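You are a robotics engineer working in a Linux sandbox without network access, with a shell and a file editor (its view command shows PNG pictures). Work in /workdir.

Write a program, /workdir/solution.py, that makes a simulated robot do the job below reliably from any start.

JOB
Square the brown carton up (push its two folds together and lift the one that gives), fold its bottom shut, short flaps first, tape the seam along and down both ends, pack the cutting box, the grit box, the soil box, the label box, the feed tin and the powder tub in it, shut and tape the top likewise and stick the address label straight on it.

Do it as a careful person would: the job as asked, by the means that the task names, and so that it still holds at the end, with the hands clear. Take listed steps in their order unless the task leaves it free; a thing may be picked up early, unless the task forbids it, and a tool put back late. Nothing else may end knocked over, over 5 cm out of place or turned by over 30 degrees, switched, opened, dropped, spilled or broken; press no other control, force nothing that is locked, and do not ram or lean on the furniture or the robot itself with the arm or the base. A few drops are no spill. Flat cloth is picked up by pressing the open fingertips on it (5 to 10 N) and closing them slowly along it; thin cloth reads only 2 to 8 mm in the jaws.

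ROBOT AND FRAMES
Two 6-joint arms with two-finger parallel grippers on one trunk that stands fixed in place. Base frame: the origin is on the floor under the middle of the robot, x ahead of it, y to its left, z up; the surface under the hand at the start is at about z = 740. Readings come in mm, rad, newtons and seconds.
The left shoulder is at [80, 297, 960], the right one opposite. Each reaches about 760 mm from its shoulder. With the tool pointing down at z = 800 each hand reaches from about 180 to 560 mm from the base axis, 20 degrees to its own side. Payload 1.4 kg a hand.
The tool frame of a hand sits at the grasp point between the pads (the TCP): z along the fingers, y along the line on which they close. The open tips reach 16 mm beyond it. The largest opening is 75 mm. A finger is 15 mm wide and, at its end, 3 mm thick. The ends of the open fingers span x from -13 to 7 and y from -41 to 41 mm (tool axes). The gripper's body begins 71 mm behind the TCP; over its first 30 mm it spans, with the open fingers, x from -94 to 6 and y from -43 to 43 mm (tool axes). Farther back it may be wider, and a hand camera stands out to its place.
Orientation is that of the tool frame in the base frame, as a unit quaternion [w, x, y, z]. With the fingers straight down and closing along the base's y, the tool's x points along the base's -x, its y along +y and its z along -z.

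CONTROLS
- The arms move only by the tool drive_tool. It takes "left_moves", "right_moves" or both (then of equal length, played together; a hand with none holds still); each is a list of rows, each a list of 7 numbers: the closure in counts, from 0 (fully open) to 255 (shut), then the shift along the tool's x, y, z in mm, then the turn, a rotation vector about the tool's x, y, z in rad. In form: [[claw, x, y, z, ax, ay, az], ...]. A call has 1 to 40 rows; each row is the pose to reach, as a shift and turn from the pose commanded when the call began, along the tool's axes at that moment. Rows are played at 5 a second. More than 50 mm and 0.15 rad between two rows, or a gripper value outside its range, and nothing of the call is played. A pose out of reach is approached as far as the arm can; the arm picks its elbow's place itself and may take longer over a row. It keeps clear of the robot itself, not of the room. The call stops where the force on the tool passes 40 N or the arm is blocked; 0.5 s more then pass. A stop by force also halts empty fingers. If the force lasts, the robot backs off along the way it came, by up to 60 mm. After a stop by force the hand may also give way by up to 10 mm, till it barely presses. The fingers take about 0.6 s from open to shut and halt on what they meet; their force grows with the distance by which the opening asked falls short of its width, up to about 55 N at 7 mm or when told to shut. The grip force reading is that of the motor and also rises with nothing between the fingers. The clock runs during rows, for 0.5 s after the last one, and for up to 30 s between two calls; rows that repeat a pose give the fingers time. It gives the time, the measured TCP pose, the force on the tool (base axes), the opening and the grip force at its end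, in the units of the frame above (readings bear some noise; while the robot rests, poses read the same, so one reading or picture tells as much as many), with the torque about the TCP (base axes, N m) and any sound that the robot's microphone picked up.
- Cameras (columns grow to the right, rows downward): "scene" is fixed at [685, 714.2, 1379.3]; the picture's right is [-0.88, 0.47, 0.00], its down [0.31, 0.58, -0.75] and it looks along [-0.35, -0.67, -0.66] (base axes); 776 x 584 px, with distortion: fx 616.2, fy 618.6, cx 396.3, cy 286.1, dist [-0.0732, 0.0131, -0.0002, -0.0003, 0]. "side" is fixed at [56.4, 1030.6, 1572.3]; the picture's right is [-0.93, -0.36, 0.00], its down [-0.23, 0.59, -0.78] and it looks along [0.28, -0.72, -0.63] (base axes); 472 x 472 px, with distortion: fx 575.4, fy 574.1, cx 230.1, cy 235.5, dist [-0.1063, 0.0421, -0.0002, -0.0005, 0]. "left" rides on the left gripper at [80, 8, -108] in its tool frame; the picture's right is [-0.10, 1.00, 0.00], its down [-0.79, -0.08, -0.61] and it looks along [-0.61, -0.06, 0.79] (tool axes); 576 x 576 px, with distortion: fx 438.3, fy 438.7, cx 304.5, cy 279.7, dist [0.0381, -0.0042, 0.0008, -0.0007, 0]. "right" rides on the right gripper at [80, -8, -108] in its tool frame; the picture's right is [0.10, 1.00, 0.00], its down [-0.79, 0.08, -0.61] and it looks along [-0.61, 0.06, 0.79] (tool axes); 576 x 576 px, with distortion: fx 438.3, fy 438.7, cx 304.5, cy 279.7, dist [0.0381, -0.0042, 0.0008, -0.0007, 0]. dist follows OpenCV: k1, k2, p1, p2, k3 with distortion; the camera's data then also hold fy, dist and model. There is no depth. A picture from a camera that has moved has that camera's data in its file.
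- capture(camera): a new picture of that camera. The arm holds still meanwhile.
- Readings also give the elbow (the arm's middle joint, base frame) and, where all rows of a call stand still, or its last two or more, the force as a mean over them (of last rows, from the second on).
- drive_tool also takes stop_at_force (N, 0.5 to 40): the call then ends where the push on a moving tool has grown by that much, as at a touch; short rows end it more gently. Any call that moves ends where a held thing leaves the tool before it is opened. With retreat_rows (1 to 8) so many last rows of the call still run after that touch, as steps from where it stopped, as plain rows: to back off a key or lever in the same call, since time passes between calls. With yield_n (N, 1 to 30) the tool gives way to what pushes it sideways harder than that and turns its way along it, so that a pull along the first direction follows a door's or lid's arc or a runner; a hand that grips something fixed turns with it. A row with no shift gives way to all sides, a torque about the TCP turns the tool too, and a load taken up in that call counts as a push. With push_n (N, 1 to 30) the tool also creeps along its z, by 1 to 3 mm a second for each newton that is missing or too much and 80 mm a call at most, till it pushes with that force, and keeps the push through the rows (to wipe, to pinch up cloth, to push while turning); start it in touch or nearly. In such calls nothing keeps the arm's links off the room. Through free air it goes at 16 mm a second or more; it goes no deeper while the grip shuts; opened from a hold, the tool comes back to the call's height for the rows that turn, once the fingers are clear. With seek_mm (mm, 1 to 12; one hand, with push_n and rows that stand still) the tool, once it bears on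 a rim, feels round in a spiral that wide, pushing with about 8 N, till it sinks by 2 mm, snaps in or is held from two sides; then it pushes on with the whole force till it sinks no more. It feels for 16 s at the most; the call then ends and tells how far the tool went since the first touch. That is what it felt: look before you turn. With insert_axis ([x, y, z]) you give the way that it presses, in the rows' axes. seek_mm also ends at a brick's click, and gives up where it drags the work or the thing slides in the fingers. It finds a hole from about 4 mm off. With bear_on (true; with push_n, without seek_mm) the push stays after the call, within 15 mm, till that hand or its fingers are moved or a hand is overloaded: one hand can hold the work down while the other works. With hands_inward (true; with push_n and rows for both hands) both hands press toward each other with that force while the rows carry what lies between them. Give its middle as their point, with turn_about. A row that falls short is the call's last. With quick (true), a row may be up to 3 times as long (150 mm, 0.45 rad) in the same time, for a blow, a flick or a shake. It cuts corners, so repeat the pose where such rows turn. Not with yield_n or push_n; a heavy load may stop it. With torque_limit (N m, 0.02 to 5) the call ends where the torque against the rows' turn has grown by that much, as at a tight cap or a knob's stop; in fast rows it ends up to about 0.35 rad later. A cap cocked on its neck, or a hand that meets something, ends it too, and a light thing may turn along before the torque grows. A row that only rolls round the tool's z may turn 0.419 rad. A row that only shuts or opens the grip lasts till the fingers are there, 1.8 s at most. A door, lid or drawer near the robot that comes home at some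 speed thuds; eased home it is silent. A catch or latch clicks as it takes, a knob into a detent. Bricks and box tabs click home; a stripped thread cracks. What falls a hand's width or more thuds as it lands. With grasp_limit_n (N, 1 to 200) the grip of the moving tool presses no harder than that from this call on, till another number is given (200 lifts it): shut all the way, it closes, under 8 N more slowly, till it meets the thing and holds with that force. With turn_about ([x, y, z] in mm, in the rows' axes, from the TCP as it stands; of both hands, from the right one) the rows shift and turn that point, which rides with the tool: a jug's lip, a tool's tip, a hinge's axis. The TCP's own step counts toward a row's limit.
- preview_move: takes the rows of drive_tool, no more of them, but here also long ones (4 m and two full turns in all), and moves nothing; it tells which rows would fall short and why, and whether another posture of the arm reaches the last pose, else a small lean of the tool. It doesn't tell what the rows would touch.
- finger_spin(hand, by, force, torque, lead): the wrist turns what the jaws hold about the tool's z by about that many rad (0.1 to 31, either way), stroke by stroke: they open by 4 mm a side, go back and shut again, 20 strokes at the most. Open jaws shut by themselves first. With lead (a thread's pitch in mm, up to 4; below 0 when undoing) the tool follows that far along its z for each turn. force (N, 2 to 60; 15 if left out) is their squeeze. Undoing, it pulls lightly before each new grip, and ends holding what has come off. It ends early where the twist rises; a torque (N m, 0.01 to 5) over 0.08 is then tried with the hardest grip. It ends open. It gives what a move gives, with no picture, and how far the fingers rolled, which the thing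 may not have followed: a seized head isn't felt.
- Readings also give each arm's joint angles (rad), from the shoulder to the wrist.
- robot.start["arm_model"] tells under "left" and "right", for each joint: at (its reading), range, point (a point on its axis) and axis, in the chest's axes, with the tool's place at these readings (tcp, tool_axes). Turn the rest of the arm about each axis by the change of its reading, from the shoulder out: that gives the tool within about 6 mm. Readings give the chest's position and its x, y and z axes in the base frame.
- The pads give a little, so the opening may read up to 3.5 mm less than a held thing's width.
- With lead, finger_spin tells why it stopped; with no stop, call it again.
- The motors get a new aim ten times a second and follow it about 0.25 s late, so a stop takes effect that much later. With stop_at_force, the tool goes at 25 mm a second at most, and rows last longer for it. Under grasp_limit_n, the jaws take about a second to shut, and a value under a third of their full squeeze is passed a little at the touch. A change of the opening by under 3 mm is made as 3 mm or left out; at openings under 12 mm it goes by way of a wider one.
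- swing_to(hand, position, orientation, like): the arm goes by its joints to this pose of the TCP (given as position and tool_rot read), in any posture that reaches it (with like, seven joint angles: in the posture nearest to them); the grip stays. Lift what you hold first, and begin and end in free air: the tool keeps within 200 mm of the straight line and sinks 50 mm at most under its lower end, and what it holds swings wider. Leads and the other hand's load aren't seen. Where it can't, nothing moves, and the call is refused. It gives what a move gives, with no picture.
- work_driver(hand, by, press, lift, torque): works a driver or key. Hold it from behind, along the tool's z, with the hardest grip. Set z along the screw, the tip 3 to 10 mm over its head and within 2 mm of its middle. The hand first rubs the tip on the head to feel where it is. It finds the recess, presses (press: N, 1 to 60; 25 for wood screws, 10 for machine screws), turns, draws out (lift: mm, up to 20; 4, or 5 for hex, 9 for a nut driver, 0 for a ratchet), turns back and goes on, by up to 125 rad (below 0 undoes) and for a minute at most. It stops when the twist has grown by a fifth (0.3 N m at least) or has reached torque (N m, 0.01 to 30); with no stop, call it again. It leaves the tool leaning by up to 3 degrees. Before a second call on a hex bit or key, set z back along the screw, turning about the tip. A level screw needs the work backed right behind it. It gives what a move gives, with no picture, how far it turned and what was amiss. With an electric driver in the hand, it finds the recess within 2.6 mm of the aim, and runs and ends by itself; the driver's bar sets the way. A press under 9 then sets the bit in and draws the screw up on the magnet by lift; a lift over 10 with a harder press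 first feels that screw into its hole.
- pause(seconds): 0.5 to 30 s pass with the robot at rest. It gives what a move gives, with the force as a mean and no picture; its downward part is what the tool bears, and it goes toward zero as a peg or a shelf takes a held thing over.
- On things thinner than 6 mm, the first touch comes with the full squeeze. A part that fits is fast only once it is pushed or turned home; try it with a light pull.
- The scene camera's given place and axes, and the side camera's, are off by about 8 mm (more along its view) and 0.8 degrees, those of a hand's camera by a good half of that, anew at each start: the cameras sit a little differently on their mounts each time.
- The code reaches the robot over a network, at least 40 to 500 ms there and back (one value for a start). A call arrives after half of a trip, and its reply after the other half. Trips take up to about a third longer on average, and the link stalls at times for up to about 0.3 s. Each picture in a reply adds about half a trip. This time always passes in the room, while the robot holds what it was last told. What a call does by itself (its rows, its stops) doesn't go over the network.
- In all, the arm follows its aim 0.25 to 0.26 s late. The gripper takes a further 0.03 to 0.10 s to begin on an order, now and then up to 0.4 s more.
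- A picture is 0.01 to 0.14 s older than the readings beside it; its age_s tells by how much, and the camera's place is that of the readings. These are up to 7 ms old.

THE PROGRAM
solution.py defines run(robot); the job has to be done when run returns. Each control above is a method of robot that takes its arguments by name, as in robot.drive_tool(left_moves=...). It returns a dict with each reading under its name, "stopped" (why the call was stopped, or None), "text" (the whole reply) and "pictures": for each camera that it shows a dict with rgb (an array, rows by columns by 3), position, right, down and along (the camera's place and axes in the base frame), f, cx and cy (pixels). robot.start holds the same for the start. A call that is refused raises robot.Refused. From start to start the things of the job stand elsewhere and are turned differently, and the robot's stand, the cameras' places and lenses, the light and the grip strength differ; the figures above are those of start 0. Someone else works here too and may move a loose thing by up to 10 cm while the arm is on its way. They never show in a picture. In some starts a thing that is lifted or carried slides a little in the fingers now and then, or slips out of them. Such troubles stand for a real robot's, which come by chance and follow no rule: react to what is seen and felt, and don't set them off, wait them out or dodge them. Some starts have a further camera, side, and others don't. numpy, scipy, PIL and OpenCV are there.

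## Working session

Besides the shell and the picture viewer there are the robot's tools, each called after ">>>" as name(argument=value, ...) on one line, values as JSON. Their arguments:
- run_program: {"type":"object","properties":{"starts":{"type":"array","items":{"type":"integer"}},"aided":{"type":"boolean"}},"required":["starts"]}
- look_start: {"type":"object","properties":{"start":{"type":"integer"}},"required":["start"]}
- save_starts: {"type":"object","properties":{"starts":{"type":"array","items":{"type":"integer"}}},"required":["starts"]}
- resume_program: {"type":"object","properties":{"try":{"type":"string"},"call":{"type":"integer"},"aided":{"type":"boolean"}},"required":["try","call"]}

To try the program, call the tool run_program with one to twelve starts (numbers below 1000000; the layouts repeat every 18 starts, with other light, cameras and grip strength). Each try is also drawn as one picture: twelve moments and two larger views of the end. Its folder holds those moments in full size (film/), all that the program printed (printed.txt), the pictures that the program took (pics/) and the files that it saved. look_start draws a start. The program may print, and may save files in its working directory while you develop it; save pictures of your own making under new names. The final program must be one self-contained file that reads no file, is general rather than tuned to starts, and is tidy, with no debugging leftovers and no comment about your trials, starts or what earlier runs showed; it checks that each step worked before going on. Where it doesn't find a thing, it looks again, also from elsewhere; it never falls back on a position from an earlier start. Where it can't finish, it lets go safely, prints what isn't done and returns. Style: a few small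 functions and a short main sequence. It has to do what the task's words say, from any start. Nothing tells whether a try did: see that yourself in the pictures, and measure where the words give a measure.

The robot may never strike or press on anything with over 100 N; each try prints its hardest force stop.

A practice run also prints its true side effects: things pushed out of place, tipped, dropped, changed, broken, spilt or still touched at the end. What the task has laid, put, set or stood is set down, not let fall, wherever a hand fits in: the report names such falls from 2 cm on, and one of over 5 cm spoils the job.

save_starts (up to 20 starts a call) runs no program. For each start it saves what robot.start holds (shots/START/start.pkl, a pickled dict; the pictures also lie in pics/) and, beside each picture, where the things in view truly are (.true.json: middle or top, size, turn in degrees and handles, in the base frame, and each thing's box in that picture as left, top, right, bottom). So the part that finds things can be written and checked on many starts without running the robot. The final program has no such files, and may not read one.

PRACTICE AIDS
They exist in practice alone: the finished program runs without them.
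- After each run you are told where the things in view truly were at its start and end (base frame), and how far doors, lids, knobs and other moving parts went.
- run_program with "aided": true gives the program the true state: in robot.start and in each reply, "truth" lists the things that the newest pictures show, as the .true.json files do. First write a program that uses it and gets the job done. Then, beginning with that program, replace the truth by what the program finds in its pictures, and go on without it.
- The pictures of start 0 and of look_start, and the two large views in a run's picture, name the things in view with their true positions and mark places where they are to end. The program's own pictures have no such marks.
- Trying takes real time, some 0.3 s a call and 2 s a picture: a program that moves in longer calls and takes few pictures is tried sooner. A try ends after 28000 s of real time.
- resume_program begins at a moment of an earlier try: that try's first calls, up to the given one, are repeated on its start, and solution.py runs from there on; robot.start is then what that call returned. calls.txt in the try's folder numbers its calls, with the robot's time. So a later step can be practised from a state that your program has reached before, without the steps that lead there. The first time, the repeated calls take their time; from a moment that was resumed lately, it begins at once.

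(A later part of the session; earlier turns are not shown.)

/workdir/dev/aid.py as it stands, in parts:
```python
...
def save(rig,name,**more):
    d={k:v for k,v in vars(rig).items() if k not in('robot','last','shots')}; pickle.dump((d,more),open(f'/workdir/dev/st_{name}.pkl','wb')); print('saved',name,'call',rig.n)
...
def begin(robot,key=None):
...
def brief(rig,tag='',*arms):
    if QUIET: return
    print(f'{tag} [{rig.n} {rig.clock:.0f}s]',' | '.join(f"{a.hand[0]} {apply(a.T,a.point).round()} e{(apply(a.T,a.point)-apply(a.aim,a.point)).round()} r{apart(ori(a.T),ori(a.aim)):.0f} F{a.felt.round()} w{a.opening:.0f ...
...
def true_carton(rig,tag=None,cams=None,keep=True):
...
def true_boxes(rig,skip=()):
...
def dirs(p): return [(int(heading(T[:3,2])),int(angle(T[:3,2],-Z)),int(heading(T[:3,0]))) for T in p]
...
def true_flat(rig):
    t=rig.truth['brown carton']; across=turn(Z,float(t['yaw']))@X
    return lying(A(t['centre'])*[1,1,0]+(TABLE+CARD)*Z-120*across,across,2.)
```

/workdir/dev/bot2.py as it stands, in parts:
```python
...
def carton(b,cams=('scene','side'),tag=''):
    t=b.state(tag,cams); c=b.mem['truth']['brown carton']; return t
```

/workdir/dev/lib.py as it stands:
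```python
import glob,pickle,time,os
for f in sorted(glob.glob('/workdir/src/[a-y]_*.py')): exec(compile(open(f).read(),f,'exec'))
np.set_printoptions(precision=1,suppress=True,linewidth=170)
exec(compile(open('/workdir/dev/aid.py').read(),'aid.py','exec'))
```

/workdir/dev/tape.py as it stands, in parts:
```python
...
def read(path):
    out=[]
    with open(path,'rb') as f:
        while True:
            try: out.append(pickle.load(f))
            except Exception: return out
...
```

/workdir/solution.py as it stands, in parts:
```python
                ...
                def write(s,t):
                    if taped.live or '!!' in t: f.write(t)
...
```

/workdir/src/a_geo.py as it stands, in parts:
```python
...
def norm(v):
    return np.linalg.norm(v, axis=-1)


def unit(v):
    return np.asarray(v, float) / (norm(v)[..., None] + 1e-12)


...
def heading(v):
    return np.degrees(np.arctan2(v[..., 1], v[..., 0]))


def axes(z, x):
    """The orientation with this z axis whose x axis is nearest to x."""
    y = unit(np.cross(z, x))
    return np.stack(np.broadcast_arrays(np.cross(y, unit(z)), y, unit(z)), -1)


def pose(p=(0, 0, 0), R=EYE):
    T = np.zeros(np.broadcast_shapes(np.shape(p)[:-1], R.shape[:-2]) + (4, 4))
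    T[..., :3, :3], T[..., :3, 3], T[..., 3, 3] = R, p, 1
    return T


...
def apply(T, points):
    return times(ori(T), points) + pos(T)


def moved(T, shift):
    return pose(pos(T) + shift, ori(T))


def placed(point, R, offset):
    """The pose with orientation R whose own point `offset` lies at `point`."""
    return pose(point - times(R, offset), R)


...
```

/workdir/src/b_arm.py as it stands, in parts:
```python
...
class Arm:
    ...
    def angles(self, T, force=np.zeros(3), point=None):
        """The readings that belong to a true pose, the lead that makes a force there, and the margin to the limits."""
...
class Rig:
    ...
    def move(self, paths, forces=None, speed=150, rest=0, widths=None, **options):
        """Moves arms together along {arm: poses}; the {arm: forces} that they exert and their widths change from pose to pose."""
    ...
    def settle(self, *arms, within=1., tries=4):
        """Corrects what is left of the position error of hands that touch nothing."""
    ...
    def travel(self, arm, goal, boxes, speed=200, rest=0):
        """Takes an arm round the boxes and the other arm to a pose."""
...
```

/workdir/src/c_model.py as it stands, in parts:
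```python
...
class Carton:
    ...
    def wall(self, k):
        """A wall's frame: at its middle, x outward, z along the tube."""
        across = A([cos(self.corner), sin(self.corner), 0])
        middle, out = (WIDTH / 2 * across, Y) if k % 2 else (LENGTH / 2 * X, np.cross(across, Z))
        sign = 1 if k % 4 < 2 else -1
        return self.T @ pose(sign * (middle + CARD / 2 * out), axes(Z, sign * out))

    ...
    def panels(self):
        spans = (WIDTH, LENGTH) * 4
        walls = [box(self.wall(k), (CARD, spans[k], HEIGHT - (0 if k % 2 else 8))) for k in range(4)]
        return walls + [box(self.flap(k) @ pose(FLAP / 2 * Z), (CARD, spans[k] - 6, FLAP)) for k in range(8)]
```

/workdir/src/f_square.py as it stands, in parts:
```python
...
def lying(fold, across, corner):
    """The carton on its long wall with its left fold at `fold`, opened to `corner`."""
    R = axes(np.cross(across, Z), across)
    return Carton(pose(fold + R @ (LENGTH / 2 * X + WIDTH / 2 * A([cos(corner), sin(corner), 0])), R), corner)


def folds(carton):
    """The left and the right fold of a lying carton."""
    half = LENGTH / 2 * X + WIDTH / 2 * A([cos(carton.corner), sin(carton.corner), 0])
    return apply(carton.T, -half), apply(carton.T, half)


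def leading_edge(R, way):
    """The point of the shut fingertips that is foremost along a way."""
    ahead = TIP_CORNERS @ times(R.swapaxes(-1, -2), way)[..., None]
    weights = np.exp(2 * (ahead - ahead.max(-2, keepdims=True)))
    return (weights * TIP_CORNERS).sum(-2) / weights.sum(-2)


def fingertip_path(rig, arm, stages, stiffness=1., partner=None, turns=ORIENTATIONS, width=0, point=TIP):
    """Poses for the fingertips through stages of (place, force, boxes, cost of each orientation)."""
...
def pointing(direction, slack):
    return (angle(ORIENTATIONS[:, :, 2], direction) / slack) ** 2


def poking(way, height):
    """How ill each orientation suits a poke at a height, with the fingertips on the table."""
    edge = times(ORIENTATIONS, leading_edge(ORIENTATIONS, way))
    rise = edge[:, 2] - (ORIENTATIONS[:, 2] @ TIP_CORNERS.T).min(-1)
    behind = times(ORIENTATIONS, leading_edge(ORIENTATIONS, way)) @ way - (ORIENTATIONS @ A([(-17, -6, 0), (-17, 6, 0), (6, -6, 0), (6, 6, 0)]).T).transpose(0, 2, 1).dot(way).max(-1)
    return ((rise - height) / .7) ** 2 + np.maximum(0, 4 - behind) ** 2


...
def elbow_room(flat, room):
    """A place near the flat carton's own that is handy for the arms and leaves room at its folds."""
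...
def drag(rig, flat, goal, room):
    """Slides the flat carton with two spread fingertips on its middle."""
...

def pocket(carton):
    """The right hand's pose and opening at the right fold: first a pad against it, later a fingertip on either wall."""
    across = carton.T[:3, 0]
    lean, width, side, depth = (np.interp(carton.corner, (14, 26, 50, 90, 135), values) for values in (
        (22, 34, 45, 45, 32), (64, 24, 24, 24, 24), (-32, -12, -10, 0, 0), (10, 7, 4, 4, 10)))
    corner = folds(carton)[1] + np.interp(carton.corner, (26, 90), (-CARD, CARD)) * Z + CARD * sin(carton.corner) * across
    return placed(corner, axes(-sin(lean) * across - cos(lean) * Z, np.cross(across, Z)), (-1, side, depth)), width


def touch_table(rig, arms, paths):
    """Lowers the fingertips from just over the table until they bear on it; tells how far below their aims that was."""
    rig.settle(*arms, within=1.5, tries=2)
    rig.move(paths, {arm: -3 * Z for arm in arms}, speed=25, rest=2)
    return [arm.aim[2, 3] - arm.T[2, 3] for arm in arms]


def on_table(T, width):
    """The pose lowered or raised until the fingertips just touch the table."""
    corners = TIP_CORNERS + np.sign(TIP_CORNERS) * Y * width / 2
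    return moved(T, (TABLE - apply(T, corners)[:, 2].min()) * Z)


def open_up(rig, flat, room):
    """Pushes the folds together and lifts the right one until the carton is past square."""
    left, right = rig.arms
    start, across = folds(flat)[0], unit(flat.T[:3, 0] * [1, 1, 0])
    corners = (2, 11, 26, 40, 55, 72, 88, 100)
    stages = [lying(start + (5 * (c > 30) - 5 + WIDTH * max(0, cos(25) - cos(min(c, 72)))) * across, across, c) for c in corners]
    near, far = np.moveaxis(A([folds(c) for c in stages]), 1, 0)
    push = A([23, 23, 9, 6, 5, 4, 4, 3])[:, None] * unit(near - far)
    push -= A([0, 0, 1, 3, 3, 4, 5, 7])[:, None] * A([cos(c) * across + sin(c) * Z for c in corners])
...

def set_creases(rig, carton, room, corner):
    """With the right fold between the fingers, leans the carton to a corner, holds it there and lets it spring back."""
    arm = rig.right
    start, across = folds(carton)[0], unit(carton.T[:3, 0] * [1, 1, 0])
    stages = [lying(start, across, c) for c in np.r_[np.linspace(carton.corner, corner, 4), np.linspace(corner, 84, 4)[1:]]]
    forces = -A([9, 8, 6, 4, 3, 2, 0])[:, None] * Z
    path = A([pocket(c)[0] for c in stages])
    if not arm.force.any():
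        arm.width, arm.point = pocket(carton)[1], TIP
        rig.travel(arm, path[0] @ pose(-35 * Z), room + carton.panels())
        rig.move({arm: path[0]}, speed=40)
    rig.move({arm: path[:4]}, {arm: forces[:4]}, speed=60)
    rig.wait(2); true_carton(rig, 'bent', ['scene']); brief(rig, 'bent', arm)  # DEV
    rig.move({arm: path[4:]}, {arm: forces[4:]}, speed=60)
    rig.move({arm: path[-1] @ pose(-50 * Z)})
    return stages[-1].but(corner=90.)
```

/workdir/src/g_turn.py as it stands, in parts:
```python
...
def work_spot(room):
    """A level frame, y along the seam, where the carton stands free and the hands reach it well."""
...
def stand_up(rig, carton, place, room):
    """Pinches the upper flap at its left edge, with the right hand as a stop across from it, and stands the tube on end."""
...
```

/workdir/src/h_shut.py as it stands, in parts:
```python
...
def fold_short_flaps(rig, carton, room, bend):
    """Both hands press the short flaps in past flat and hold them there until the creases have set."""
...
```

```bash
cd /workdir; cat dev/log*
```

```text
tape 084655_6850 replays 0
flat [429. -64. 746.] [ 379. -114.  746.] 7.296828550218245e-11
dragged [7 12s] at [ 383. -110.  747.] x [   1. -100.    0.] z [-100.   -1.    0.] corner 2 [-0.  0.  0.  0.  0.  0.  0. -0.]
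  open 0.8 [(-97, 28, 171), (-82, 56, -175)] 0.16
down [13 23s] l [383. 102. 744.] e[ 2. -0.  3.] r0 F[2. 1. 5.] w0 | r [ 384. -293.  755.] e[-0. -1.  4.] r0 F[1. 1. 7.] w64
hover [16 26s] l [383. 102. 744.] e[ 2. -0.  3.] r0 F[0. 1. 5.] w0 | r [ 384. -291.  756.] e[-1.  1.  0.] r0 F[-1. -0. -1.] w64
in [17 27s] l [381.  98. 746.] e[ 0. -2.  1.] r0 F[ 2.  2. -1.] w0 | r [ 384. -276.  756.] e[-1.  2. -1.] r1 F[ 4. -4. -2.] w64
squeeze [18 29s] l [384.  98. 744.] e[ 3. -2. -1.] r1 F[-2. 22.  1.] w0 | r [ 383. -278.  755.] e[-2. -0. -2.] r1 F[  1. -24.  -2.] w66
lift -0.8 [20 31s] at [ 384. -102.  759.] x [   1. -100.   -0.] z [-100.   -1.   -0.] corner 10 [-0.  0.  0.  0. -0.  0.  0. -0.]
lift [20 31s] l [384.  98. 744.] e[ 3. -2. -1.] r1 F[-1. 22.  1.] w0 | r [ 386. -277.  779.] e[ 2. -1. -2.] r0 F[ -0. -23.   0.] w66
lift -0.1 [22 33s] at [ 385. -102.  760.] x [   1. -100.   -0.] z [-100.   -1.   -0.] corner 11 [-0.  0.  0.  0. -0.  0.  0. -0.]
lift [22 33s] l [385.  98. 744.] e[ 4. -2. -1.] r2 F[ 0. 27.  2.] w0 | r [ 387. -277.  780.] e[ 3. -1. -0.] r1 F[ -0. -28.   2.] w66
  > 23 ['stopped in row 4 (right hand): the arm was blocked; the commanded pose is now the measured one'] [([0.0, -0.0, -0.0], [-6.0, 38.0, 102.0, 46.0, 22.0, -11.0])]
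lift 0.9 [24 35s] at [ 385. -105.  747.] x [   1. -100.   -0.] z [-100.   -1.   -0.] corner 2 [-0.  0.  0.  0. -0.  0.  0. -0.]
lift [24 35s] l [382.  98. 745.] e[ -2. -11.   5.] r3 F[ 1. -1.  0.] w0 | r [ 388. -278.  780.] e[ 0. 13.  3.] r4 F[ 0. -0. -0.] w64
up [26 41s] at [ 385. -127.  747.] x [   0. -100.   -0.] z [-100.   -0.   -0.] corner 2 [-0.  0.  0.  0. -0.  0.  0.  0.]
up [26 41s] l [384. -11. 774.] e[  3. -12.  11.] r4 F[-1. -1.  2.] w0 | r [ 386. -219.  886.] e[  2.  -6. -22.] r1 F[ 4. -2. -0.] w25
bent [31 50s] at [ 385. -127.  747.] x [   0. -100.   -0.] z [-100.   -0.    0.] corner 2 [-0.  0.  0.  0. -0.  0.  0.  0.]
bent [31 50s] r [ 382. -112.  853.] e[-1.  2.  4.] r2 F[ 1. -1.  0.] w25
square [35 55s] at [ 385. -127.  747.] x [   0. -100.   -0.] z [-100.   -0.   -0.] corner 2 [-0.  0.  0.  0. -0.  0.  0.  0.]
  > 39 ['stopped in row 14 (right hand): the force on the tool passed its limit at 42 N (the readings are from after the stop); the comma [([3.0, 0.0, 1.0], [23.0, 57.0, 92.0, 11.0, 59.0, 36.0])]
bent [41 73s] at [403. -66. 747.] x [   4. -100.   -0.] z [-100.   -4.   -0.] corner 2 [-0.  0.  0.  0. -0.  0.  0.  0.]
bent [41 73s] r [397.  28. 781.] e[ 2. -1. -3.] r1 F[1. 0. 1.] w61
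square [45 81s] at [ 398. -112.  747.] x [   6. -100.   -0.] z [-100.   -6.   -0.] corner 2 [-0.  0.  0.  0. -0.  0.  0.  0.]
  > 49 ['stopped in row 2 (right hand): the force on the tool passed its limit at 43 N (the readings are from after the stop); the comman [([1.0, 0.0, 2.0], [21.0, 47.0, 92.0, 34.0, 31.0, 24.0])]
bent [51 97s] at [412. -56. 747.] x [   2. -100.    0.] z [-100.   -2.    0.] corner 2 [-0.  0. -0.  0. -0.  0.  0.  0.]
bent [51 97s] r [399. -46. 774.] e[ 1. -1. -1.] r0 F[ 1. -1.  3.] w64
  > 52 ['stopped in row 10 (right hand): the force on the tool passed its limit at 42 N (the readings are from after the stop); the comma [([3.0, -0.0, 3.0], [19.0, 53.0, 88.0, 32.0, 47.0, 26.0])]
square [55 102s] at [410. -31. 747.] x [   4. -100.    0.] z [-100.   -4.   -0.] corner 2 [-0. -0. -0.  1. -0.  0.  0.  0.]
saved sq6850 call 55
  pinch [62.2 57.9 61.2 59.3  4.6  1.7 57.  62. ] [ 50. -10.  12.]
  stop 0.0656999445332254 [(0, 5, -143)]
  > 57 ['the left wrist leant on something, up to 11 N'] []
  > 58 ['the left wrist leant on something, up to 10 N'] []
  > 59 ['the left wrist leant on something, up to 11 N'] []
  > 60 ['the left wrist leant on something, up to 10 N'] []
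before [60 115s] l [323.  22. 780.] e[16. -5. 29.] r4 F[ 6. 12. 26.] w26 | r [ 338. -264.  744.] e[ 26. -17.   3.] r9 F[ 5. -5.  4.] w0
before [62 115s] at [395. -45. 747.] x [ 13. -99.   0.] z [-99. -13.  -0.] corner 2 [-0.  0.  0. -0. -0.  0.  0.  0.]
  > 63 ['the left wrist leant on something, up to 15 N', 'stopped in row 5 (left hand): the force on the tool passed its limit at 41 N (t [([-1.0, -0.0, -1.0], [-28.0, 62.0, 144.0, -91.0, -72.0, 113.0])]
in [63 116s] l [310.   8. 783.] e[-0. -0.  0.] r0 F[-1. -0. -1.] w26 | r [ 337. -272.  746.] e[-0.  1. -0.] r0 F[ 1.  0. -1.] w0
in [65 116s] at [391. -49. 747.] x [ 13. -99.   0.] z [-99. -13.  -0.] corner 2 [-0.  0.  0.  0. -0.  0.  0.  0.]
pinched [66 118s] l [311.   8. 780.] e[ 1.  0. -3.] r1 F[0. 1. 5.] w0 | r [ 337. -270.  745.] e[-1.  4. -1.] r1 F[-0. -0.  0.] w0
      [ 27. 153.  19.] 6 2 747 6
      [101. 136.  17.] 23 2 747 23
      [181. 113.  -3.] 46 2 747 45
      [240.  99. -29.] 68 2 747 67
      [259.  87. -61.] 91 2 747 90
down [84 132s] l [394. -64. 962.] e[  6.   2. -14.] r4 F[-0.  0.  1.] w0 | r [ 255. -345. 1053.] e[ 2. -4.  1.] r1 F[ 1.  1. -1.] w0
[390.  -90.  875.5]
stood [88 135s] at [388. -69. 747.] x [ 14. -99.   0.] z [-99. -14.  -0.] corner 2 [-0.  0.  0. -0. -0.  0.  0.  0.]
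  short 59.4 [(137, 8, -100), (-149, 25, -93)]
  short 5.8 [(52, 13, -62), (137, 8, -64)]
  short 59.4 [(137, 8, -100), (-149, 25, -93)]
  short 5.8 [(52, 13, -62), (137, 8, -64)]
  > 91 ['left hand out of reach, approached as far as the arm can: row 15 (row 15: joint 6 at its end (1 is at the shoulder); short by 7. [([6.0, 3.0, 16.0], [-18.0, 62.0, 72.0, 57.0, -32.0, -117.0])]
short held [94 163s] l [454.  39. 753.] e[-0. -1.  1.] r0 F[-2.  0.  2.] w0 | r [ 416. -185.  801.] e[-1.  0. -0.] r0 F[-0. -1.  0.] w0
short held [96 163s] at [ 368. -106.  747.] x [ 29. -96.   0.] z [-96. -29.   0.] corner 2 [-0.  0.  0. -0. -0.  0.  0. -0.]
short [100 166s] at [ 366. -107.  747.] x [ 36. -93.   0.] z [-93. -36.   0.] corner 2 [-0.  0.  0. -0. -0.  0.  0. -0.]
saved short6850 call 100
tape 084656_4418 replays 0
flat [ 325. -170.  746.] [ 345. -170.  746.] -3.9999999998696443
dragged [7 10s] at [ 343. -171.  747.] x [  -6. -100.    0.] z [-100.    6.    0.] corner 2 [-0.  0.  0.  0. -0.  0.  0.  0.]
  open 0.8 [(-77, 35, -168), (-82, 56, -175)] 0.15
down [13 22s] l [354.  44. 744.] e[-1.  3.  2.] r1 F[-3.  2.  8.] w0 | r [ 332. -353.  756.] e[-1.  0.  5.] r0 F[-1.  0.  8.] w64
hover [16 26s] l [354.  44. 744.] e[-1.  2.  2.] r1 F[-3.  2.  7.] w0 | r [ 334. -353.  757.] e[ 1. -1.  0.] r0 F[-1.  1. -0.] w64
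in [17 27s] l [351.  40. 745.] e[-3.  1.  1.] r1 F[-1.  3.  2.] w0 | r [ 334. -337.  757.] e[ 0.  2. -0.] r1 F[ 2. -5. -1.] w64
squeeze [18 30s] l [353.  40. 743.] e[-1.  1. -1.] r1 F[ 1. 23.  2.] w0 | r [ 331. -338.  756.] e[-3.  1. -1.] r1 F[ -1. -22.  -1.] w66
lift 0.3 [20 32s] at [ 345. -160.  758.] x [  -4. -100.    5.] z [-100.    4.   -0.] corner 2 [-0.  0.  0.  0. -0.  0.  0.  0.]
lift [20 32s] l [354.  39. 743.] e[-1.  1. -1.] r1 F[ 0. 23.  0.] w0 | r [ 337. -338.  779.] e[ 3. -2. -2.] r1 F[ -2. -21.   0.] w66
lift -1.6 [22 33s] at [ 345. -159.  760.] x [  -4. -100.   -0.] z [-100.    4.    0.] corner 11 [-0.  0.  0.  0. -0.  0.  0.  0.]
lift [22 33s] l [354.  39. 743.] e[-1.  0. -1.] r1 F[-0. 27.  0.] w0 | r [ 337. -337.  782.] e[ 3. -0.  0.] r1 F[ -2. -26.   2.] w66
  > 23 ['stopped in row 4 (right hand): the arm was blocked; the commanded pose is now the measured one'] [([1.0, -1.0, 1.0], [-18.0, 29.0, 116.0, 40.0, 21.0, -17.0])]
lift 5.3 [24 35s] at [ 343. -161.  747.] x [  -5. -100.   -1.] z [-100.    5.   -0.] corner 2 [-0.  0.  0.  0. -0.  0.  0.  0.]
lift [24 35s] l [352.  38. 745.] e[-3. -8.  6.] r3 F[1. 1. 0.] w0 | r [ 339. -344.  780.] e[ 2. 13.  3.] r4 F[ 1. -1.  1.] w64
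up [26 42s] at [ 334. -178.  747.] x [ -10. -100.   -0.] z [-100.   10.    0.] corner 2 [-0.  0.  0.  0. -0.  0.  0.  0.]
up [26 42s] l [348. -68. 774.] e[-1. -8. 12.] r3 F[ 2. -0.  2.] w0 | r [ 341. -278.  897.] e[  4.  -3. -12.] r2 F[ 3. -2. -0.] w24
bent [31 51s] at [ 334. -178.  747.] x [ -10. -100.    0.] z [-100.   10.    0.] corner 2 [-0.  0.  0.  0. -0.  0.  0.  0.]
bent [31 51s] r [ 343. -167.  863.] e[ 1.  7. 14.] r4 F[ 0. -0.  1.] w24
  > 33 ['right hand out of reach, approached as far as the arm can: row 2 (row 2: joint 4 at its end (1 is at the shoulder); short by 14. [([-1.0, 1.0, 0.0], [-31.0, 29.0, 92.0, 87.0, 46.0, -37.0])]
square [36 56s] at [ 334. -178.  747.] x [ -10. -100.   -0.] z [-100.   10.    0.] corner 2 [-0.  0.  0.  0. -0.  0.  0.  0.]
  > 40 ['stopped in row 6 (right hand): the force on the tool passed its limit at 46 N (the readings are from after the stop); the comman [([0.0, -1.0, 3.0], [18.0, 33.0, 121.0, 16.0, 36.0, 32.0])]
bent [42 73s] at [ 335. -159.  747.] x [  -7. -100.   -0.] z [-100.    7.   -0.] corner 2 [-0.  0.  0.  0. -0.  0.  0.  0.]
bent [42 73s] r [328. -83. 775.] e[ 0. -1. -1.] r0 F[ 0. -2.  5.] w64
square [46 81s] at [ 357. -130.  747.] x [  -4. -100.   -0.] z [-100.    4.   -0.] corner 2 [-0.  0.  0.  0. -0.  0.  0.  0.]
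  > 50 ['stopped in row 2 (right hand): the force on the tool passed its limit at 45 N (the readings are from after the stop); the comman [([4.0, 1.0, 2.0], [22.0, 39.0, 110.0, 12.0, 39.0, 34.0])]
bent [52 97s] at [378. -29. 747.] x [  -6. -100.    0.] z [-100.    6.   -0.] corner 2 [-0.  0.  0.  0. -0.  0.  0.  0.]
bent [52 97s] r [376. -35. 777.] e[ 1. -1. -1.] r0 F[3. 0. 3.] w64
  > 53 ['stopped in row 8 (right hand): the force on the tool passed its limit at 43 N (the readings are from after the stop); the comman [([2.0, 1.0, 2.0], [19.0, 43.0, 110.0, 11.0, 50.0, 35.0])]
square [56 102s] at [364. -53. 747.] x [  -6. -100.   -0.] z [-100.    6.   -0.] corner 2 [ 0. -0. -0.  1. -0.  0.  0.  0.]
saved sq4418 call 56
  pinch [62.6 58.2 60.1 57.5  2.2  0.3  3.3 64.5] [ 50. -10.  12.]
  stop 0.0656999445332254 [(0, 5, -71)]
  > 57 ["right hand out of reach, approached as far as the arm can: row 25 (row 25: the arm would meet the robot's body; short by 5.0 mm  [([1.0, 1.0, -0.0], [22.0, 11.0, 159.0, -3.0, -4.0, -78.0])]
  > 58 ['the left wrist leant on something, up to 29 N'] []
  > 59 ["right hand out of reach, approached as far as the arm can: row 6 (row 6: the arm would meet the robot's body; short by 4.0 mm an [([2.0, -3.0, 2.0], [26.0, 9.0, 160.0, 6.0, -5.0, -81.0])]
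before [61 119s] l [302.  13. 785.] e[0. 0. 0.] r0 F[ 1. -0.  1.] w26 | r [ 256. -278.  748.] e[0. 0. 0.] r0 F[-1. -1.  1.] w0
before [63 119s] at [345. -66. 747.] x [-12. -99.  -0.] z [-99.  12.  -0.] corner 2 [-0.  0.  0. -0. -0.  0.  0.  0.]
  > 64 ['the left wrist leant on something, up to 12 N', 'stopped in row 9 (left hand): the force on the tool passed its limit at 44 N (t [([1.0, 1.0, 0.0], [-32.0, 62.0, 144.0, -88.0, -67.0, 113.0])]
in [64 122s] l [286. -10. 782.] e[-0. -0.  0.] r0 F[1. 1. 0.] w26 | r [ 246. -284.  749.] e[-0.  1. -0.] r0 F[ 0. -0.  1.] w0
in [66 122s] at [341. -71. 747.] x [-14. -99.   0.] z [-99.  14.  -0.] corner 2 [-0.  0.  0.  0. -0.  0.  0.  0.]
pinched [67 124s] l [288. -10. 781.] e[ 1. -0. -1.] r1 F[0. 0. 1.] w0 | r [ 245. -282.  749.] e[-1.  3. -1.] r1 F[ 0. -1.  1.] w0
  > 68 ['stopped in row 2 (left hand): the force on the tool passed its limit at 40 N (the readings are from after the stop); the command [([0.0, 0.0, 2.0], [-35.0, 62.0, 143.0, -87.0, -66.0, 110.0])]
      [ 22. 134.  26.] 5 2 747 5
      [105. 118.   9.] 25 2 747 24
      [188. 106. -26.] 47 2 747 47
      [244. 103. -68.] 70 2 747 70
      [ 257.  103. -110.] 92 2 747 92
down [85 141s] l [395. -73. 969.] e[ 6.  3. -7.] r1 F[-0. -0.  1.] w0 | r [ 252. -339. 1055.] e[-1.  2.  4.] r1 F[-0. -0. -1.] w0
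[ 390.  -100.   875.5]
stood [89 144s] at [336. -84. 747.] x [-15. -99.   0.] z [-99.  15.  -0.] corner 2 [-0.  0.  0. -0.  0.  0.  0.  0.]
  short 59.0 [(0, 5, -179), (-169, 15, -146)]
  short 2.2 [(137, 8, -100), (137, 8, -100)]
  short 59.0 [(0, 5, -179), (-169, 15, -146)]
  short 2.2 [(137, 8, -100), (137, 8, -100)]
  > 91 ['stopped in row 14 (right hand): the force on the tool passed its limit at 40 N (the readings are from after the stop); the comma [([1.0, 0.0, 1.0], [13.0, 45.0, 92.0, 46.0, 9.0, -63.0])]
short held [93 171s] l [341.  30. 752.] e[-18.  -3.  37.] r6 F[1. 2. 8.] w0 | r [ 293. -203.  775.] e[-30.  -1.  -5.] r6 F[1. 0. 1.] w0
short held [95 171s] at [ 261. -121.  747.] x [ 26. -97.   0.] z [-97. -26.   0.] corner 2 [-0.  0.  0. -0. -0.  0.  0. -0.]
short [99 176s] at [ 304. -118.  747.] x [ 12. -99.  -0.] z [-99. -12.   0.] corner 2 [-0.  0.  0. -0. -0.  0.  0. -0.]
saved short4418 call 99
```

```bash
cd /workdir; python3 - <<'EOF'
s=open('src/f_square.py').read()
i=s.index("def open_up"); j=s.index("def set_creases")
s=s[:i]+'''def opening_plan(rig, flat, room):
    """The carton's stages from flat to past square, and for each hand its poses and forces, and the right hand's openings."""
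    left, right = rig.arms
    start, across = folds(flat)[0], unit(flat.T[:3, 0] * [1, 1, 0])
    corners = (2, 12, 28, 42, 56, 72, 88, 100)
    stages = [lying(start + (5 * (c > 30) - 5 + WIDTH * max(0, cos(28) - cos(min(c, 72)))) * across, across, c) for c in corners]
    near, far = np.moveaxis(A([folds(c) for c in stages]), 1, 0)
    push = A([27, 27, 13, 7, 5, 4, 4, 3])[:, None] * unit(near - far)
    push -= A([0, 0, 1, 3, 3, 4, 5, 7])[:, None] * A([cos(c) * across + sin(c) * Z for c in corners])
    resist = -(push @ across)[:, None] * across - A([3, 2, 1, 0, 0, 0, 0, 0])[:, None] * Z
    near += A([0, 0, 0, 8, 13, 16, 18, 18])[:, None] * Z + A([0, 0, 0, 3, 2, 0, -4, -8])[:, None] * across
    likes = [poking(across, 3.5)] * 3 + [pointing(across - Z, 30)] * 5
    held = fingertip_path(rig, left, [(p, f, room + c.panels(), k) for p, f, c, k in zip(near, resist, stages, likes)], 3)
    left.width, left.point = 0, leading_edge(ori(held[0]), across)
    held = placed(near, ori(held), left.point)
    held[:3] = [on_table(T, 0) for T in held[:3]]
    lifted, widths = map(A, zip(*map(pocket, stages)))
    right.width, right.point = widths[0], TIP
    lifted[0] = on_table(lifted[0], right.width)
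    print('  open', round(rig.worst, 1), dirs(held[[0, -1]]), right.angles(lifted)[2].min().round(2))  # DEV
    return stages, {left: held, right: lifted}, {left: resist, right: push}, widths


def at_stage(table, index):
    return {arm: rows[index] for arm, rows in table.items()}


def open_up(rig, flat, room):
    """Pushes the folds together and lifts the right one until the carton is past square. Gives None if it stays flat."""
    left, right = rig.arms
    stages, paths, forces, widths = opening_plan(rig, flat, room)
    across, first = unit(flat.T[:3, 0] * [1, 1, 0]), at_stage(paths, 0)
    downs = {left: moved(first[left], -3 * across), right: moved(first[right], 14 * across)}
    for arm, T in downs.items():
        rig.travel(arm, moved(T, 30 * Z), room + flat.panels())
    rig.move({arm: moved(T, 9 * Z) for arm, T in downs.items()}, speed=60)
    sunk = touch_table(rig, rig.arms, {arm: moved(T, -2 * Z) for arm, T in downs.items()})
    paths = {arm: moved(paths[arm], (-2 - depth) * Z) for arm, depth in zip(rig.arms, sunk)}
    paths[right][0, 2, 3] += 1.5
    rig.move({right: moved(paths[right][0], 13 * across)}, {right: 0 * Z}, speed=20)
    rig.settle(right, tries=2)
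    rig.move(at_stage(paths, 0), {left: 2 * across - 3 * Z, right: -2 * across}, speed=25)
    rig.move(at_stage(paths, 0), at_stage(forces, 0)); brief(rig, 'squeeze')  # DEV

    def span():
        return norm(apply(left.T, left.point) - apply(right.T, (0, -widths[0] / 2, 10)))

    shut = span()
    rig.move(at_stage(paths, [1, 1, 2]), at_stage(forces, [1, 1, 2]), speed=30, rest=1); true_carton(rig, f'lift {span() - shut:.1f}', ['scene'])  # DEV
    if span() > shut - 6:
        rig.move(at_stage(paths, [0, 0]), {arm: [f[2], 0 * Z] for arm, f in forces.items()}, speed=40)
        rig.move({arm: moved(T, A([[2], [50]]) * Z + 6 * arm.side * -across) for arm, T in downs.items()}, speed=60)
        return None
    rig.move(at_stage(paths, slice(3, None)), at_stage(forces, slice(3, None)), speed=50, widths={right: widths[3:]}); true_carton(rig, 'up', ['scene'])  # DEV
    rig.move({left: moved(left.aim, 40 * Z - 50 * across), right: right.aim}, {left: 0 * Z, right: -10 * Z - across}, speed=70)
    rig.travel(left, moved(left.aim, 130 * Z - 110 * across - 40 * X), room + stages[-1].panels())
    return stages[-1]


'''+s[j:]
s=s.replace("(14, 26, 50, 90, 135), values)","(28, 42, 56, 90, 135), values)").replace("(22, 34, 45, 45, 32), (64, 24, 24, 24, 24), (-32, -12, -10, 0, 0), (10, 7, 4, 4, 10)","(24, 40, 45, 45, 32), (64, 24, 24, 24, 24), (-32, -11, -9, 0, 0), (10, 6, 4, 4, 10)")
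open('src/f_square.py','w').write(s)
EOF
cat > dev/exp.py <<'EOF'
from lib import *
def run(robot):
    rig=begin(robot); room=true_boxes(rig); flat=true_flat(rig); goal=elbow_room(flat,room); print('flat',pos(flat.T).round(),pos(goal.T).round(),heading(-goal.T[:3,2]).round())
    if norm(pos(goal.T)-pos(flat.T))>5:
        drag(rig,flat,goal,room); c=true_carton(rig,'dragged'); f=folds(c)[0]; flat=lying(f*[1,1,0]+(TABLE+CARD)*Z,unit(c.T[:3,0]*[1,1,0]),2.)
    c=open_up(rig,flat,room); peak=141
    if c is None: return
    for _ in range(3):
        set_creases(rig,c,room,peak); c=true_carton(rig,'square')
        if c.corner>87: break
        if c.corner<60: return
        peak+=90-c.corner
    save(rig,f'sq{rig.key}',c=c,room=room)
    c=stand_up(rig,c,work_spot(room),room); print(pos(c.T)); c=true_carton(rig,'stood')
    if c.T[2,2]<.99: return
    c=fold_short_flaps(rig,c,room,142); c=true_carton(rig,'short')
    save(rig,f'short{rig.key}',c=c,room=room)
EOF
rm -f dev/log*
```

```text
(no output)
```

>>> run_program(starts=[0,2], aided=true)

```text
start 0: the program ran to its end; ended at 56 s after 33 calls; force stops 0; side effects: none; picture: runs/058_start0/film.png
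truly, at the start (base frame, mm): brown carton middle [429.0, 21.0, 742.0], turned -90.0 degrees; cutting box middle [272.0, 385.0, 760.0], turned 95.0 degrees; brown carton inside top [384.0, 21.0, 828.0], turned -90.0 degrees; grit box middle [316.0, 240.0, 759.0], turned 174.0 degrees; soil box middle [412.0, 363.0, 760.0], turned -18.0 degrees; label box middle [443.0, 209.0, 752.0], turned 26.0 degrees; feed tin middle [526.0, 367.0, 759.0], turned 14.0 degrees; powder tub middle [561.0, 184.0, 760.0], turned 93.0 degrees; address label middle [611.0, -191.0, 815.0], turned -98.0 degrees; brown carton front bottom flap middle [335.0, 22.0, 742.0], turned to 0.0 degrees (shut 90.0, open 0.0); brown carton left bottom flap middle [339.0, 57.0, 749.0], turned to 0.0 degrees (shut 90.0, open 0.0); brown carton back bottom flap middle [334.0, -148.0, 752.0], turned to 0.0 degrees (shut 90.0, open 0.0); brown carton left wall middle [429.0, 56.0, 749.0], turned to 2.0 degrees (shut 90.0, open 0.0); brown carton back wall middle [428.0, -149.0, 752.0], turned to 178.0 degrees (shut 90.0, open 0.0); brown carton left top flap middle [519.0, 56.0, 749.0], turned to 0.0 degrees (shut 90.0, open 0.0); brown carton front top flap middle [523.0, 21.0, 742.0], turned to 0.0 degrees (shut 90.0, open 0.0)
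truly, at the end (base frame, mm): brown carton middle [358.0, 38.0, 742.0], turned -84.0 degrees; cutting box middle [272.0, 385.0, 760.0], turned 95.0 degrees; brown carton inside top [314.0, 33.0, 829.0], turned -84.0 degrees; grit box middle [316.0, 240.0, 759.0], turned 174.0 degrees; soil box middle [412.0, 363.0, 760.0], turned -18.0 degrees; label box middle [443.0, 209.0, 752.0], turned 26.0 degrees; feed tin middle [526.0, 367.0, 759.0], turned 14.0 degrees; powder tub middle [561.0, 184.0, 760.0], turned 93.0 degrees; address label middle [611.0, -191.0, 815.0], turned -98.0 degrees; brown carton left wall middle [354.0, 73.0, 749.0], turned to 2.4 degrees (shut 90.0, open 0.0); green tape gun middle [395.0, -446.0, 769.0], turned 19.0 degrees; brown carton left bottom flap middle [265.0, 63.0, 749.0], turned to 0.3 degrees (shut 90.0, open 0.0); brown carton left top flap middle [444.0, 82.0, 749.0], turned to 0.5 degrees (shut 90.0, open 0.0); brown carton right wall middle [380.0, -166.0, 745.0], turned to 2.4 degrees (shut 90.0, open 0.0); brown carton right bottom flap middle [291.0, -176.0, 745.0], turned to 0.1 degrees (shut 90.0, open 0.0); brown carton front bottom flap middle [265.0, 28.0, 742.0], turned to 0.1 degrees (shut 90.0, open 0.0)
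truly, parts that move: brown carton front bottom flap turns from 90 (shut) to 0 (open) degrees: 0 at the start, 0 to 0.2 on the way, 0.1 at the end; brown carton left bottom flap turns from 90 (shut) to 0 (open) degrees: 0 at the start, 0 to 0.4 on the way, 0.3 at the end; brown carton back bottom flap turns from 90 (shut) to 0 (open) degrees: 0 at the start, 0 to 0 on the way, -0 at the end; brown carton left wall turns from 90 (shut) to 0 (open) degrees: 2 at the start, 2 to 45.1 on the way, 2.4 at the end; brown carton back wall turns from 90 (shut) to 0 (open) degrees: 178 at the start, 134.9 to 178 on the way, 177.6 at the end; brown carton left top flap turns from 90 (shut) to 0 (open) degrees: 0 at the start, 0 to 0.5 on the way, 0.5 at the end; brown carton front top flap turns from 90 (shut) to 0 (open) degrees: 0 at the start, -0.1 to 0 on the way, -0.1 at the end; brown carton back top flap turns from 90 (shut) to 0 (open) degrees: 0 at the start, 0 to 0.5 on the way, 0.4 at the end

start 2: the program ran to its end; ended at 55 s after 33 calls; force stops 1, the hardest at 40 N; side effects: none; picture: runs/058_start2/film.png
truly, at the start (base frame, mm): brown carton middle [325.0, -85.0, 742.0], turned -90.0 degrees; cutting box middle [264.0, 311.0, 760.0], turned -105.0 degrees; brown carton inside top [280.0, -85.0, 828.0], turned -90.0 degrees; grit box middle [262.0, 190.0, 759.0], turned -96.0 degrees; soil box middle [526.0, 287.0, 760.0], turned 19.0 degrees; label box middle [384.0, 205.0, 752.0], turned 173.0 degrees; feed tin middle [393.0, 319.0, 759.0], turned 40.0 degrees; powder tub middle [513.0, 77.0, 760.0], turned 65.0 degrees; address label middle [550.0, -310.0, 815.0], turned -90.0 degrees; brown carton left bottom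 flap middle [235.0, -50.0, 749.0], turned to 0.0 degrees (shut 90.0, open 0.0); brown carton left wall middle [325.0, -50.0, 749.0], turned to 2.0 degrees (shut 90.0, open 0.0); brown carton front bottom flap middle [231.0, -85.0, 742.0], turned to 0.0 degrees (shut 90.0, open 0.0); brown carton left top flap middle [415.0, -50.0, 749.0], turned to 0.0 degrees (shut 90.0, open 0.0); brown carton front top flap middle [419.0, -85.0, 742.0], turned to 0.0 degrees (shut 90.0, open 0.0); brown carton back bottom flap middle [231.0, -255.0, 752.0], turned to 0.0 degrees (shut 90.0, open 0.0); brown carton back wall middle [325.0, -255.0, 752.0], turned to 178.0 degrees (shut 90.0, open 0.0)
truly, at the end (base frame, mm): brown carton middle [341.0, -5.0, 742.0], turned -91.0 degrees; cutting box middle [261.0, 346.0, 760.0], turned -100.0 degrees; brown carton inside top [296.0, -4.0, 828.0], turned -91.0 degrees; grit box middle [262.0, 249.0, 759.0], turned -91.0 degrees; soil box middle [526.0, 287.0, 760.0], turned 19.0 degrees; label box middle [384.0, 222.0, 752.0], turned 179.0 degrees; feed tin middle [393.0, 319.0, 759.0], turned 40.0 degrees; powder tub middle [513.0, 77.0, 760.0], turned 65.0 degrees; address label middle [550.0, -310.0, 815.0], turned -90.0 degrees; brown carton left wall middle [342.0, 30.0, 750.0], turned to 2.7 degrees (shut 90.0, open 0.0); green tape gun middle [359.0, -511.0, 769.0], turned 10.0 degrees; brown carton left bottom flap middle [252.0, 33.0, 750.0], turned to -0.3 degrees (shut 90.0, open 0.0); brown carton right wall middle [335.0, -210.0, 746.0], turned to 2.6 degrees (shut 90.0, open 0.0); brown carton left top flap middle [432.0, 28.0, 750.0], turned to 0.1 degrees (shut 90.0, open 0.0); brown carton right top flap middle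 [425.0, -212.0, 746.0], turned to -0.0 degrees (shut 90.0, open 0.0); brown carton back wall middle [336.0, -174.0, 754.0], turned to 177.4 degrees (shut 90.0, open 0.0)
truly, parts that move: brown carton left bottom flap turns from 90 (shut) to 0 (open) degrees: 0 at the start, -0.4 to 0 on the way, -0.3 at the end; brown carton left wall turns from 90 (shut) to 0 (open) degrees: 2 at the start, 2 to 38 on the way, 2.7 at the end; brown carton front bottom flap turns from 90 (shut) to 0 (open) degrees: 0 at the start, 0 to 0.5 on the way, 0.5 at the end; brown carton left top flap turns from 90 (shut) to 0 (open) degrees: 0 at the start, 0 to 0.1 on the way, 0.1 at the end; brown carton front top flap turns from 90 (shut) to 0 (open) degrees: 0 at the start, 0 to 0.1 on the way, 0.1 at the end; brown carton back bottom flap turns from 90 (shut) to 0 (open) degrees: 0 at the start, 0 to 0.2 on the way, 0.2 at the end; brown carton back wall turns from 90 (shut) to 0 (open) degrees: 178 at the start, 142 to 178 on the way, 177.4 at the end; brown carton right wall turns from 90 (shut) to 0 (open) degrees: 2 at the start, 2 to 38 on the way, 2.6 at the end
```

```bash
cd /workdir; cat dev/log*
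```

```text
tape 085005_4418 replays 0
flat [ 325. -170.  746.] [ 345. -170.  746.] -4.0
dragged [7 10s] at [ 342. -170.  747.] x [  -6. -100.    0.] z [-100.    6.    0.] corner 2 [-0.  0.  0.  0. -0.  0.  0.  0.]
  open 0.8 [(-77, 35, -168), (-82, 56, -175)] 0.17
squeeze [18 30s] l [354.  41. 744.] e[ 0.  1. -0.] r1 F[-1. 29.  6.] w0 | r [ 329. -337.  758.] e[-4.  1. -0.] r1 F[ -1. -26.  -2.] w66
lift -35.8 [20 33s] at [ 341. -148.  797.] x [  -6. -100.   -1.] z [-100.    6.    0.] corner 38 [-0. -0.  0.  0. -0. -0. -0.  0.]
  > 21 ['stopped in row 12 (left hand): the force on the tool passed its limit at 40 N (the readings are from after the stop); the comman [([0.0, 0.0, 1.0], [-27.0, 44.0, 113.0, 1.0, -32.0, -39.0])]
up [22 36s] at [ 340. -173.  820.] x [ -6. -98.  21.] z [-100.    6.    0.] corner 25 [-0. -0. -0.  0. -0. -0. -0.  0.]
  > 23 ['stopped in row 3 (right hand): the held thing left the tool; the commanded pose is now the measured one'] [([1.0, 0.0, -0.0], [-29.0, 31.0, 102.0, 70.0, 43.0, -33.0])]
bent [28 48s] at [341.  11. 807.] x [ -2. -96.  29.] z [-100.    2.    0.] corner 2 [-0. -0. -0.  0. -0. -0. -0.  0.]
bent [28 48s] r [ 339. -162.  854.] e[-3.  8.  5.] r4 F[-0. -2.  5.] w28
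  > 29 ['stopped in row 9 (right hand): the held thing left the tool; the commanded pose is now the measured one'] [([-2.0, 1.0, -0.0], [-12.0, 18.0, 110.0, 60.0, 41.0, -12.0])]
square [33 54s] at [339. -90. 748.] x [  -3. -100.   -0.] z [-100.    3.   -0.] corner 3 [-0. -0. -0.  0. -0. -0.  0.  0.]
tape 085005_6850 replays 0
flat [429. -64. 746.] [ 379. -114.  746.] 0.0
dragged [7 12s] at [ 384. -109.  747.] x [   1. -100.    0.] z [-100.   -1.    0.] corner 2 [-0.  0.  0.  0.  0.  0.  0.  0.]
  open 0.9 [(-97, 28, 171), (-82, 56, -175)] 0.18
squeeze [18 30s] l [387.  98. 744.] e[ 4. -2. -0.] r2 F[-5. 25.  2.] w0 | r [ 383. -279.  756.] e[-1. -1. -1.] r1 F[  0. -26.  -1.] w66
lift -33.8 [20 33s] at [386. -93. 795.] x [  -0. -100.   -1.] z [-100.    0.   -0.] corner 37 [-0. -0. -0.  0. -0.  0.  0.  0.]
up [22 40s] at [ 398. -120.  835.] x [  7. -98.  18.] z [-100.   -7.   -0.] corner 45 [-0. -0. -0.  0. -0.  0.  0.  0.]
  > 24 ['heard: thud', 'stopped in row 5 (right hand): the held thing left the tool; the commanded pose is now the measured one'] [([0.0, -0.0, 0.0], [-5.0, 29.0, 95.0, 61.0, 37.0, -10.0])]
bent [29 51s] at [367. -47. 748.] x [ 11. -99.   0.] z [-99. -11.  -0.] corner 2 [-0. -0.  0.  0. -0.  0.  0. -0.]
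bent [29 51s] r [ 378. -117.  836.] e[ -6.  -8. -13.] r3 F[-0. -1.  0.] w23
square [33 56s] at [367. -47. 748.] x [ 11. -99.   0.] z [-99. -11.  -0.] corner 2 [-0. -0.  0.  0. -0.  0.  0. -0.]
```

```bash
cd /workdir; python3 - <<'EOF'
s=open('src/f_square.py').read()
i=s.index("def pocket"); j=s.index("def touch_table")
s=s[:i]+'''JAWS, LEAN = 56., 26.


def pocket(carton):
    """The right hand's pose at the right fold: one pad behind it and, once it has risen, the other fingertip on the upper wall."""
    across, corner = carton.T[:3, 0], carton.corner
    drop = np.interp(corner, (12, 34), (9, JAWS * sin(LEAN)))
    back = np.tan(np.radians(min(LEAN, 90 - corner)))
    tip = folds(carton)[1] + (CARD - drop) * Z + (CARD * sin(corner) - drop * back) * across
    return placed(tip, axes(-sin(LEAN) * across - cos(LEAN) * Z, np.cross(across, Z)), (-1, -JAWS / 2, 16))


'''+s[j:]
s=s.replace("corners = (2, 12, 28, 42, 56,","corners = (2, 12, 34, 46, 58,").replace("max(0, cos(28) - cos(min(c, 72)))","max(0, cos(34) - cos(min(c, 72)))").replace("5 * (c > 30)","5 * (c > 40)")
s=s.replace("A([27, 27, 13, 7, 5, 4, 4, 3])","A([27, 27, 12, 8, 6, 5, 4, 3])")
s=s.replace("""    lifted, widths = map(A, zip(*map(pocket, stages)))
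    right.width, right.point = widths[0], TIP
""","""    lifted = A([pocket(c) for c in stages])
    right.width, right.point = JAWS, TIP
""").replace("{left: resist, right: push}, widths","{left: resist, right: push}").replace("stages, paths, forces, widths =","stages, paths, forces =").replace("-widths[0] / 2","-JAWS / 2").replace(", widths={right: widths[3:]}","")
s=s.replace(", and for each hand its poses and forces, and the right hand's openings.",", and each hand's poses and forces.")
s=s.replace("pocket(c)[0] for","pocket(c) for").replace("pocket(carton)[1], TIP","JAWS, TIP").replace("np.linspace(corner, 84, 4)","np.linspace(corner, 91, 4)")
s=s.replace("""        rig.travel(arm, path[0] @ pose(-35 * Z), room + carton.panels())""","""        rig.travel(arm, moved(path[0], 20 * (across + Z)), room + carton.panels())""")
s=s.replace("rig.move({arm: path[-1] @ pose(-50 * Z)})","rig.move({arm: moved(path[-1], A([12 * Z + 8 * across, 45 * (Z + across)]))})")
open('src/f_square.py','w').write(s)
EOF
rm -f dev/log*
```

```text
(no output)
```

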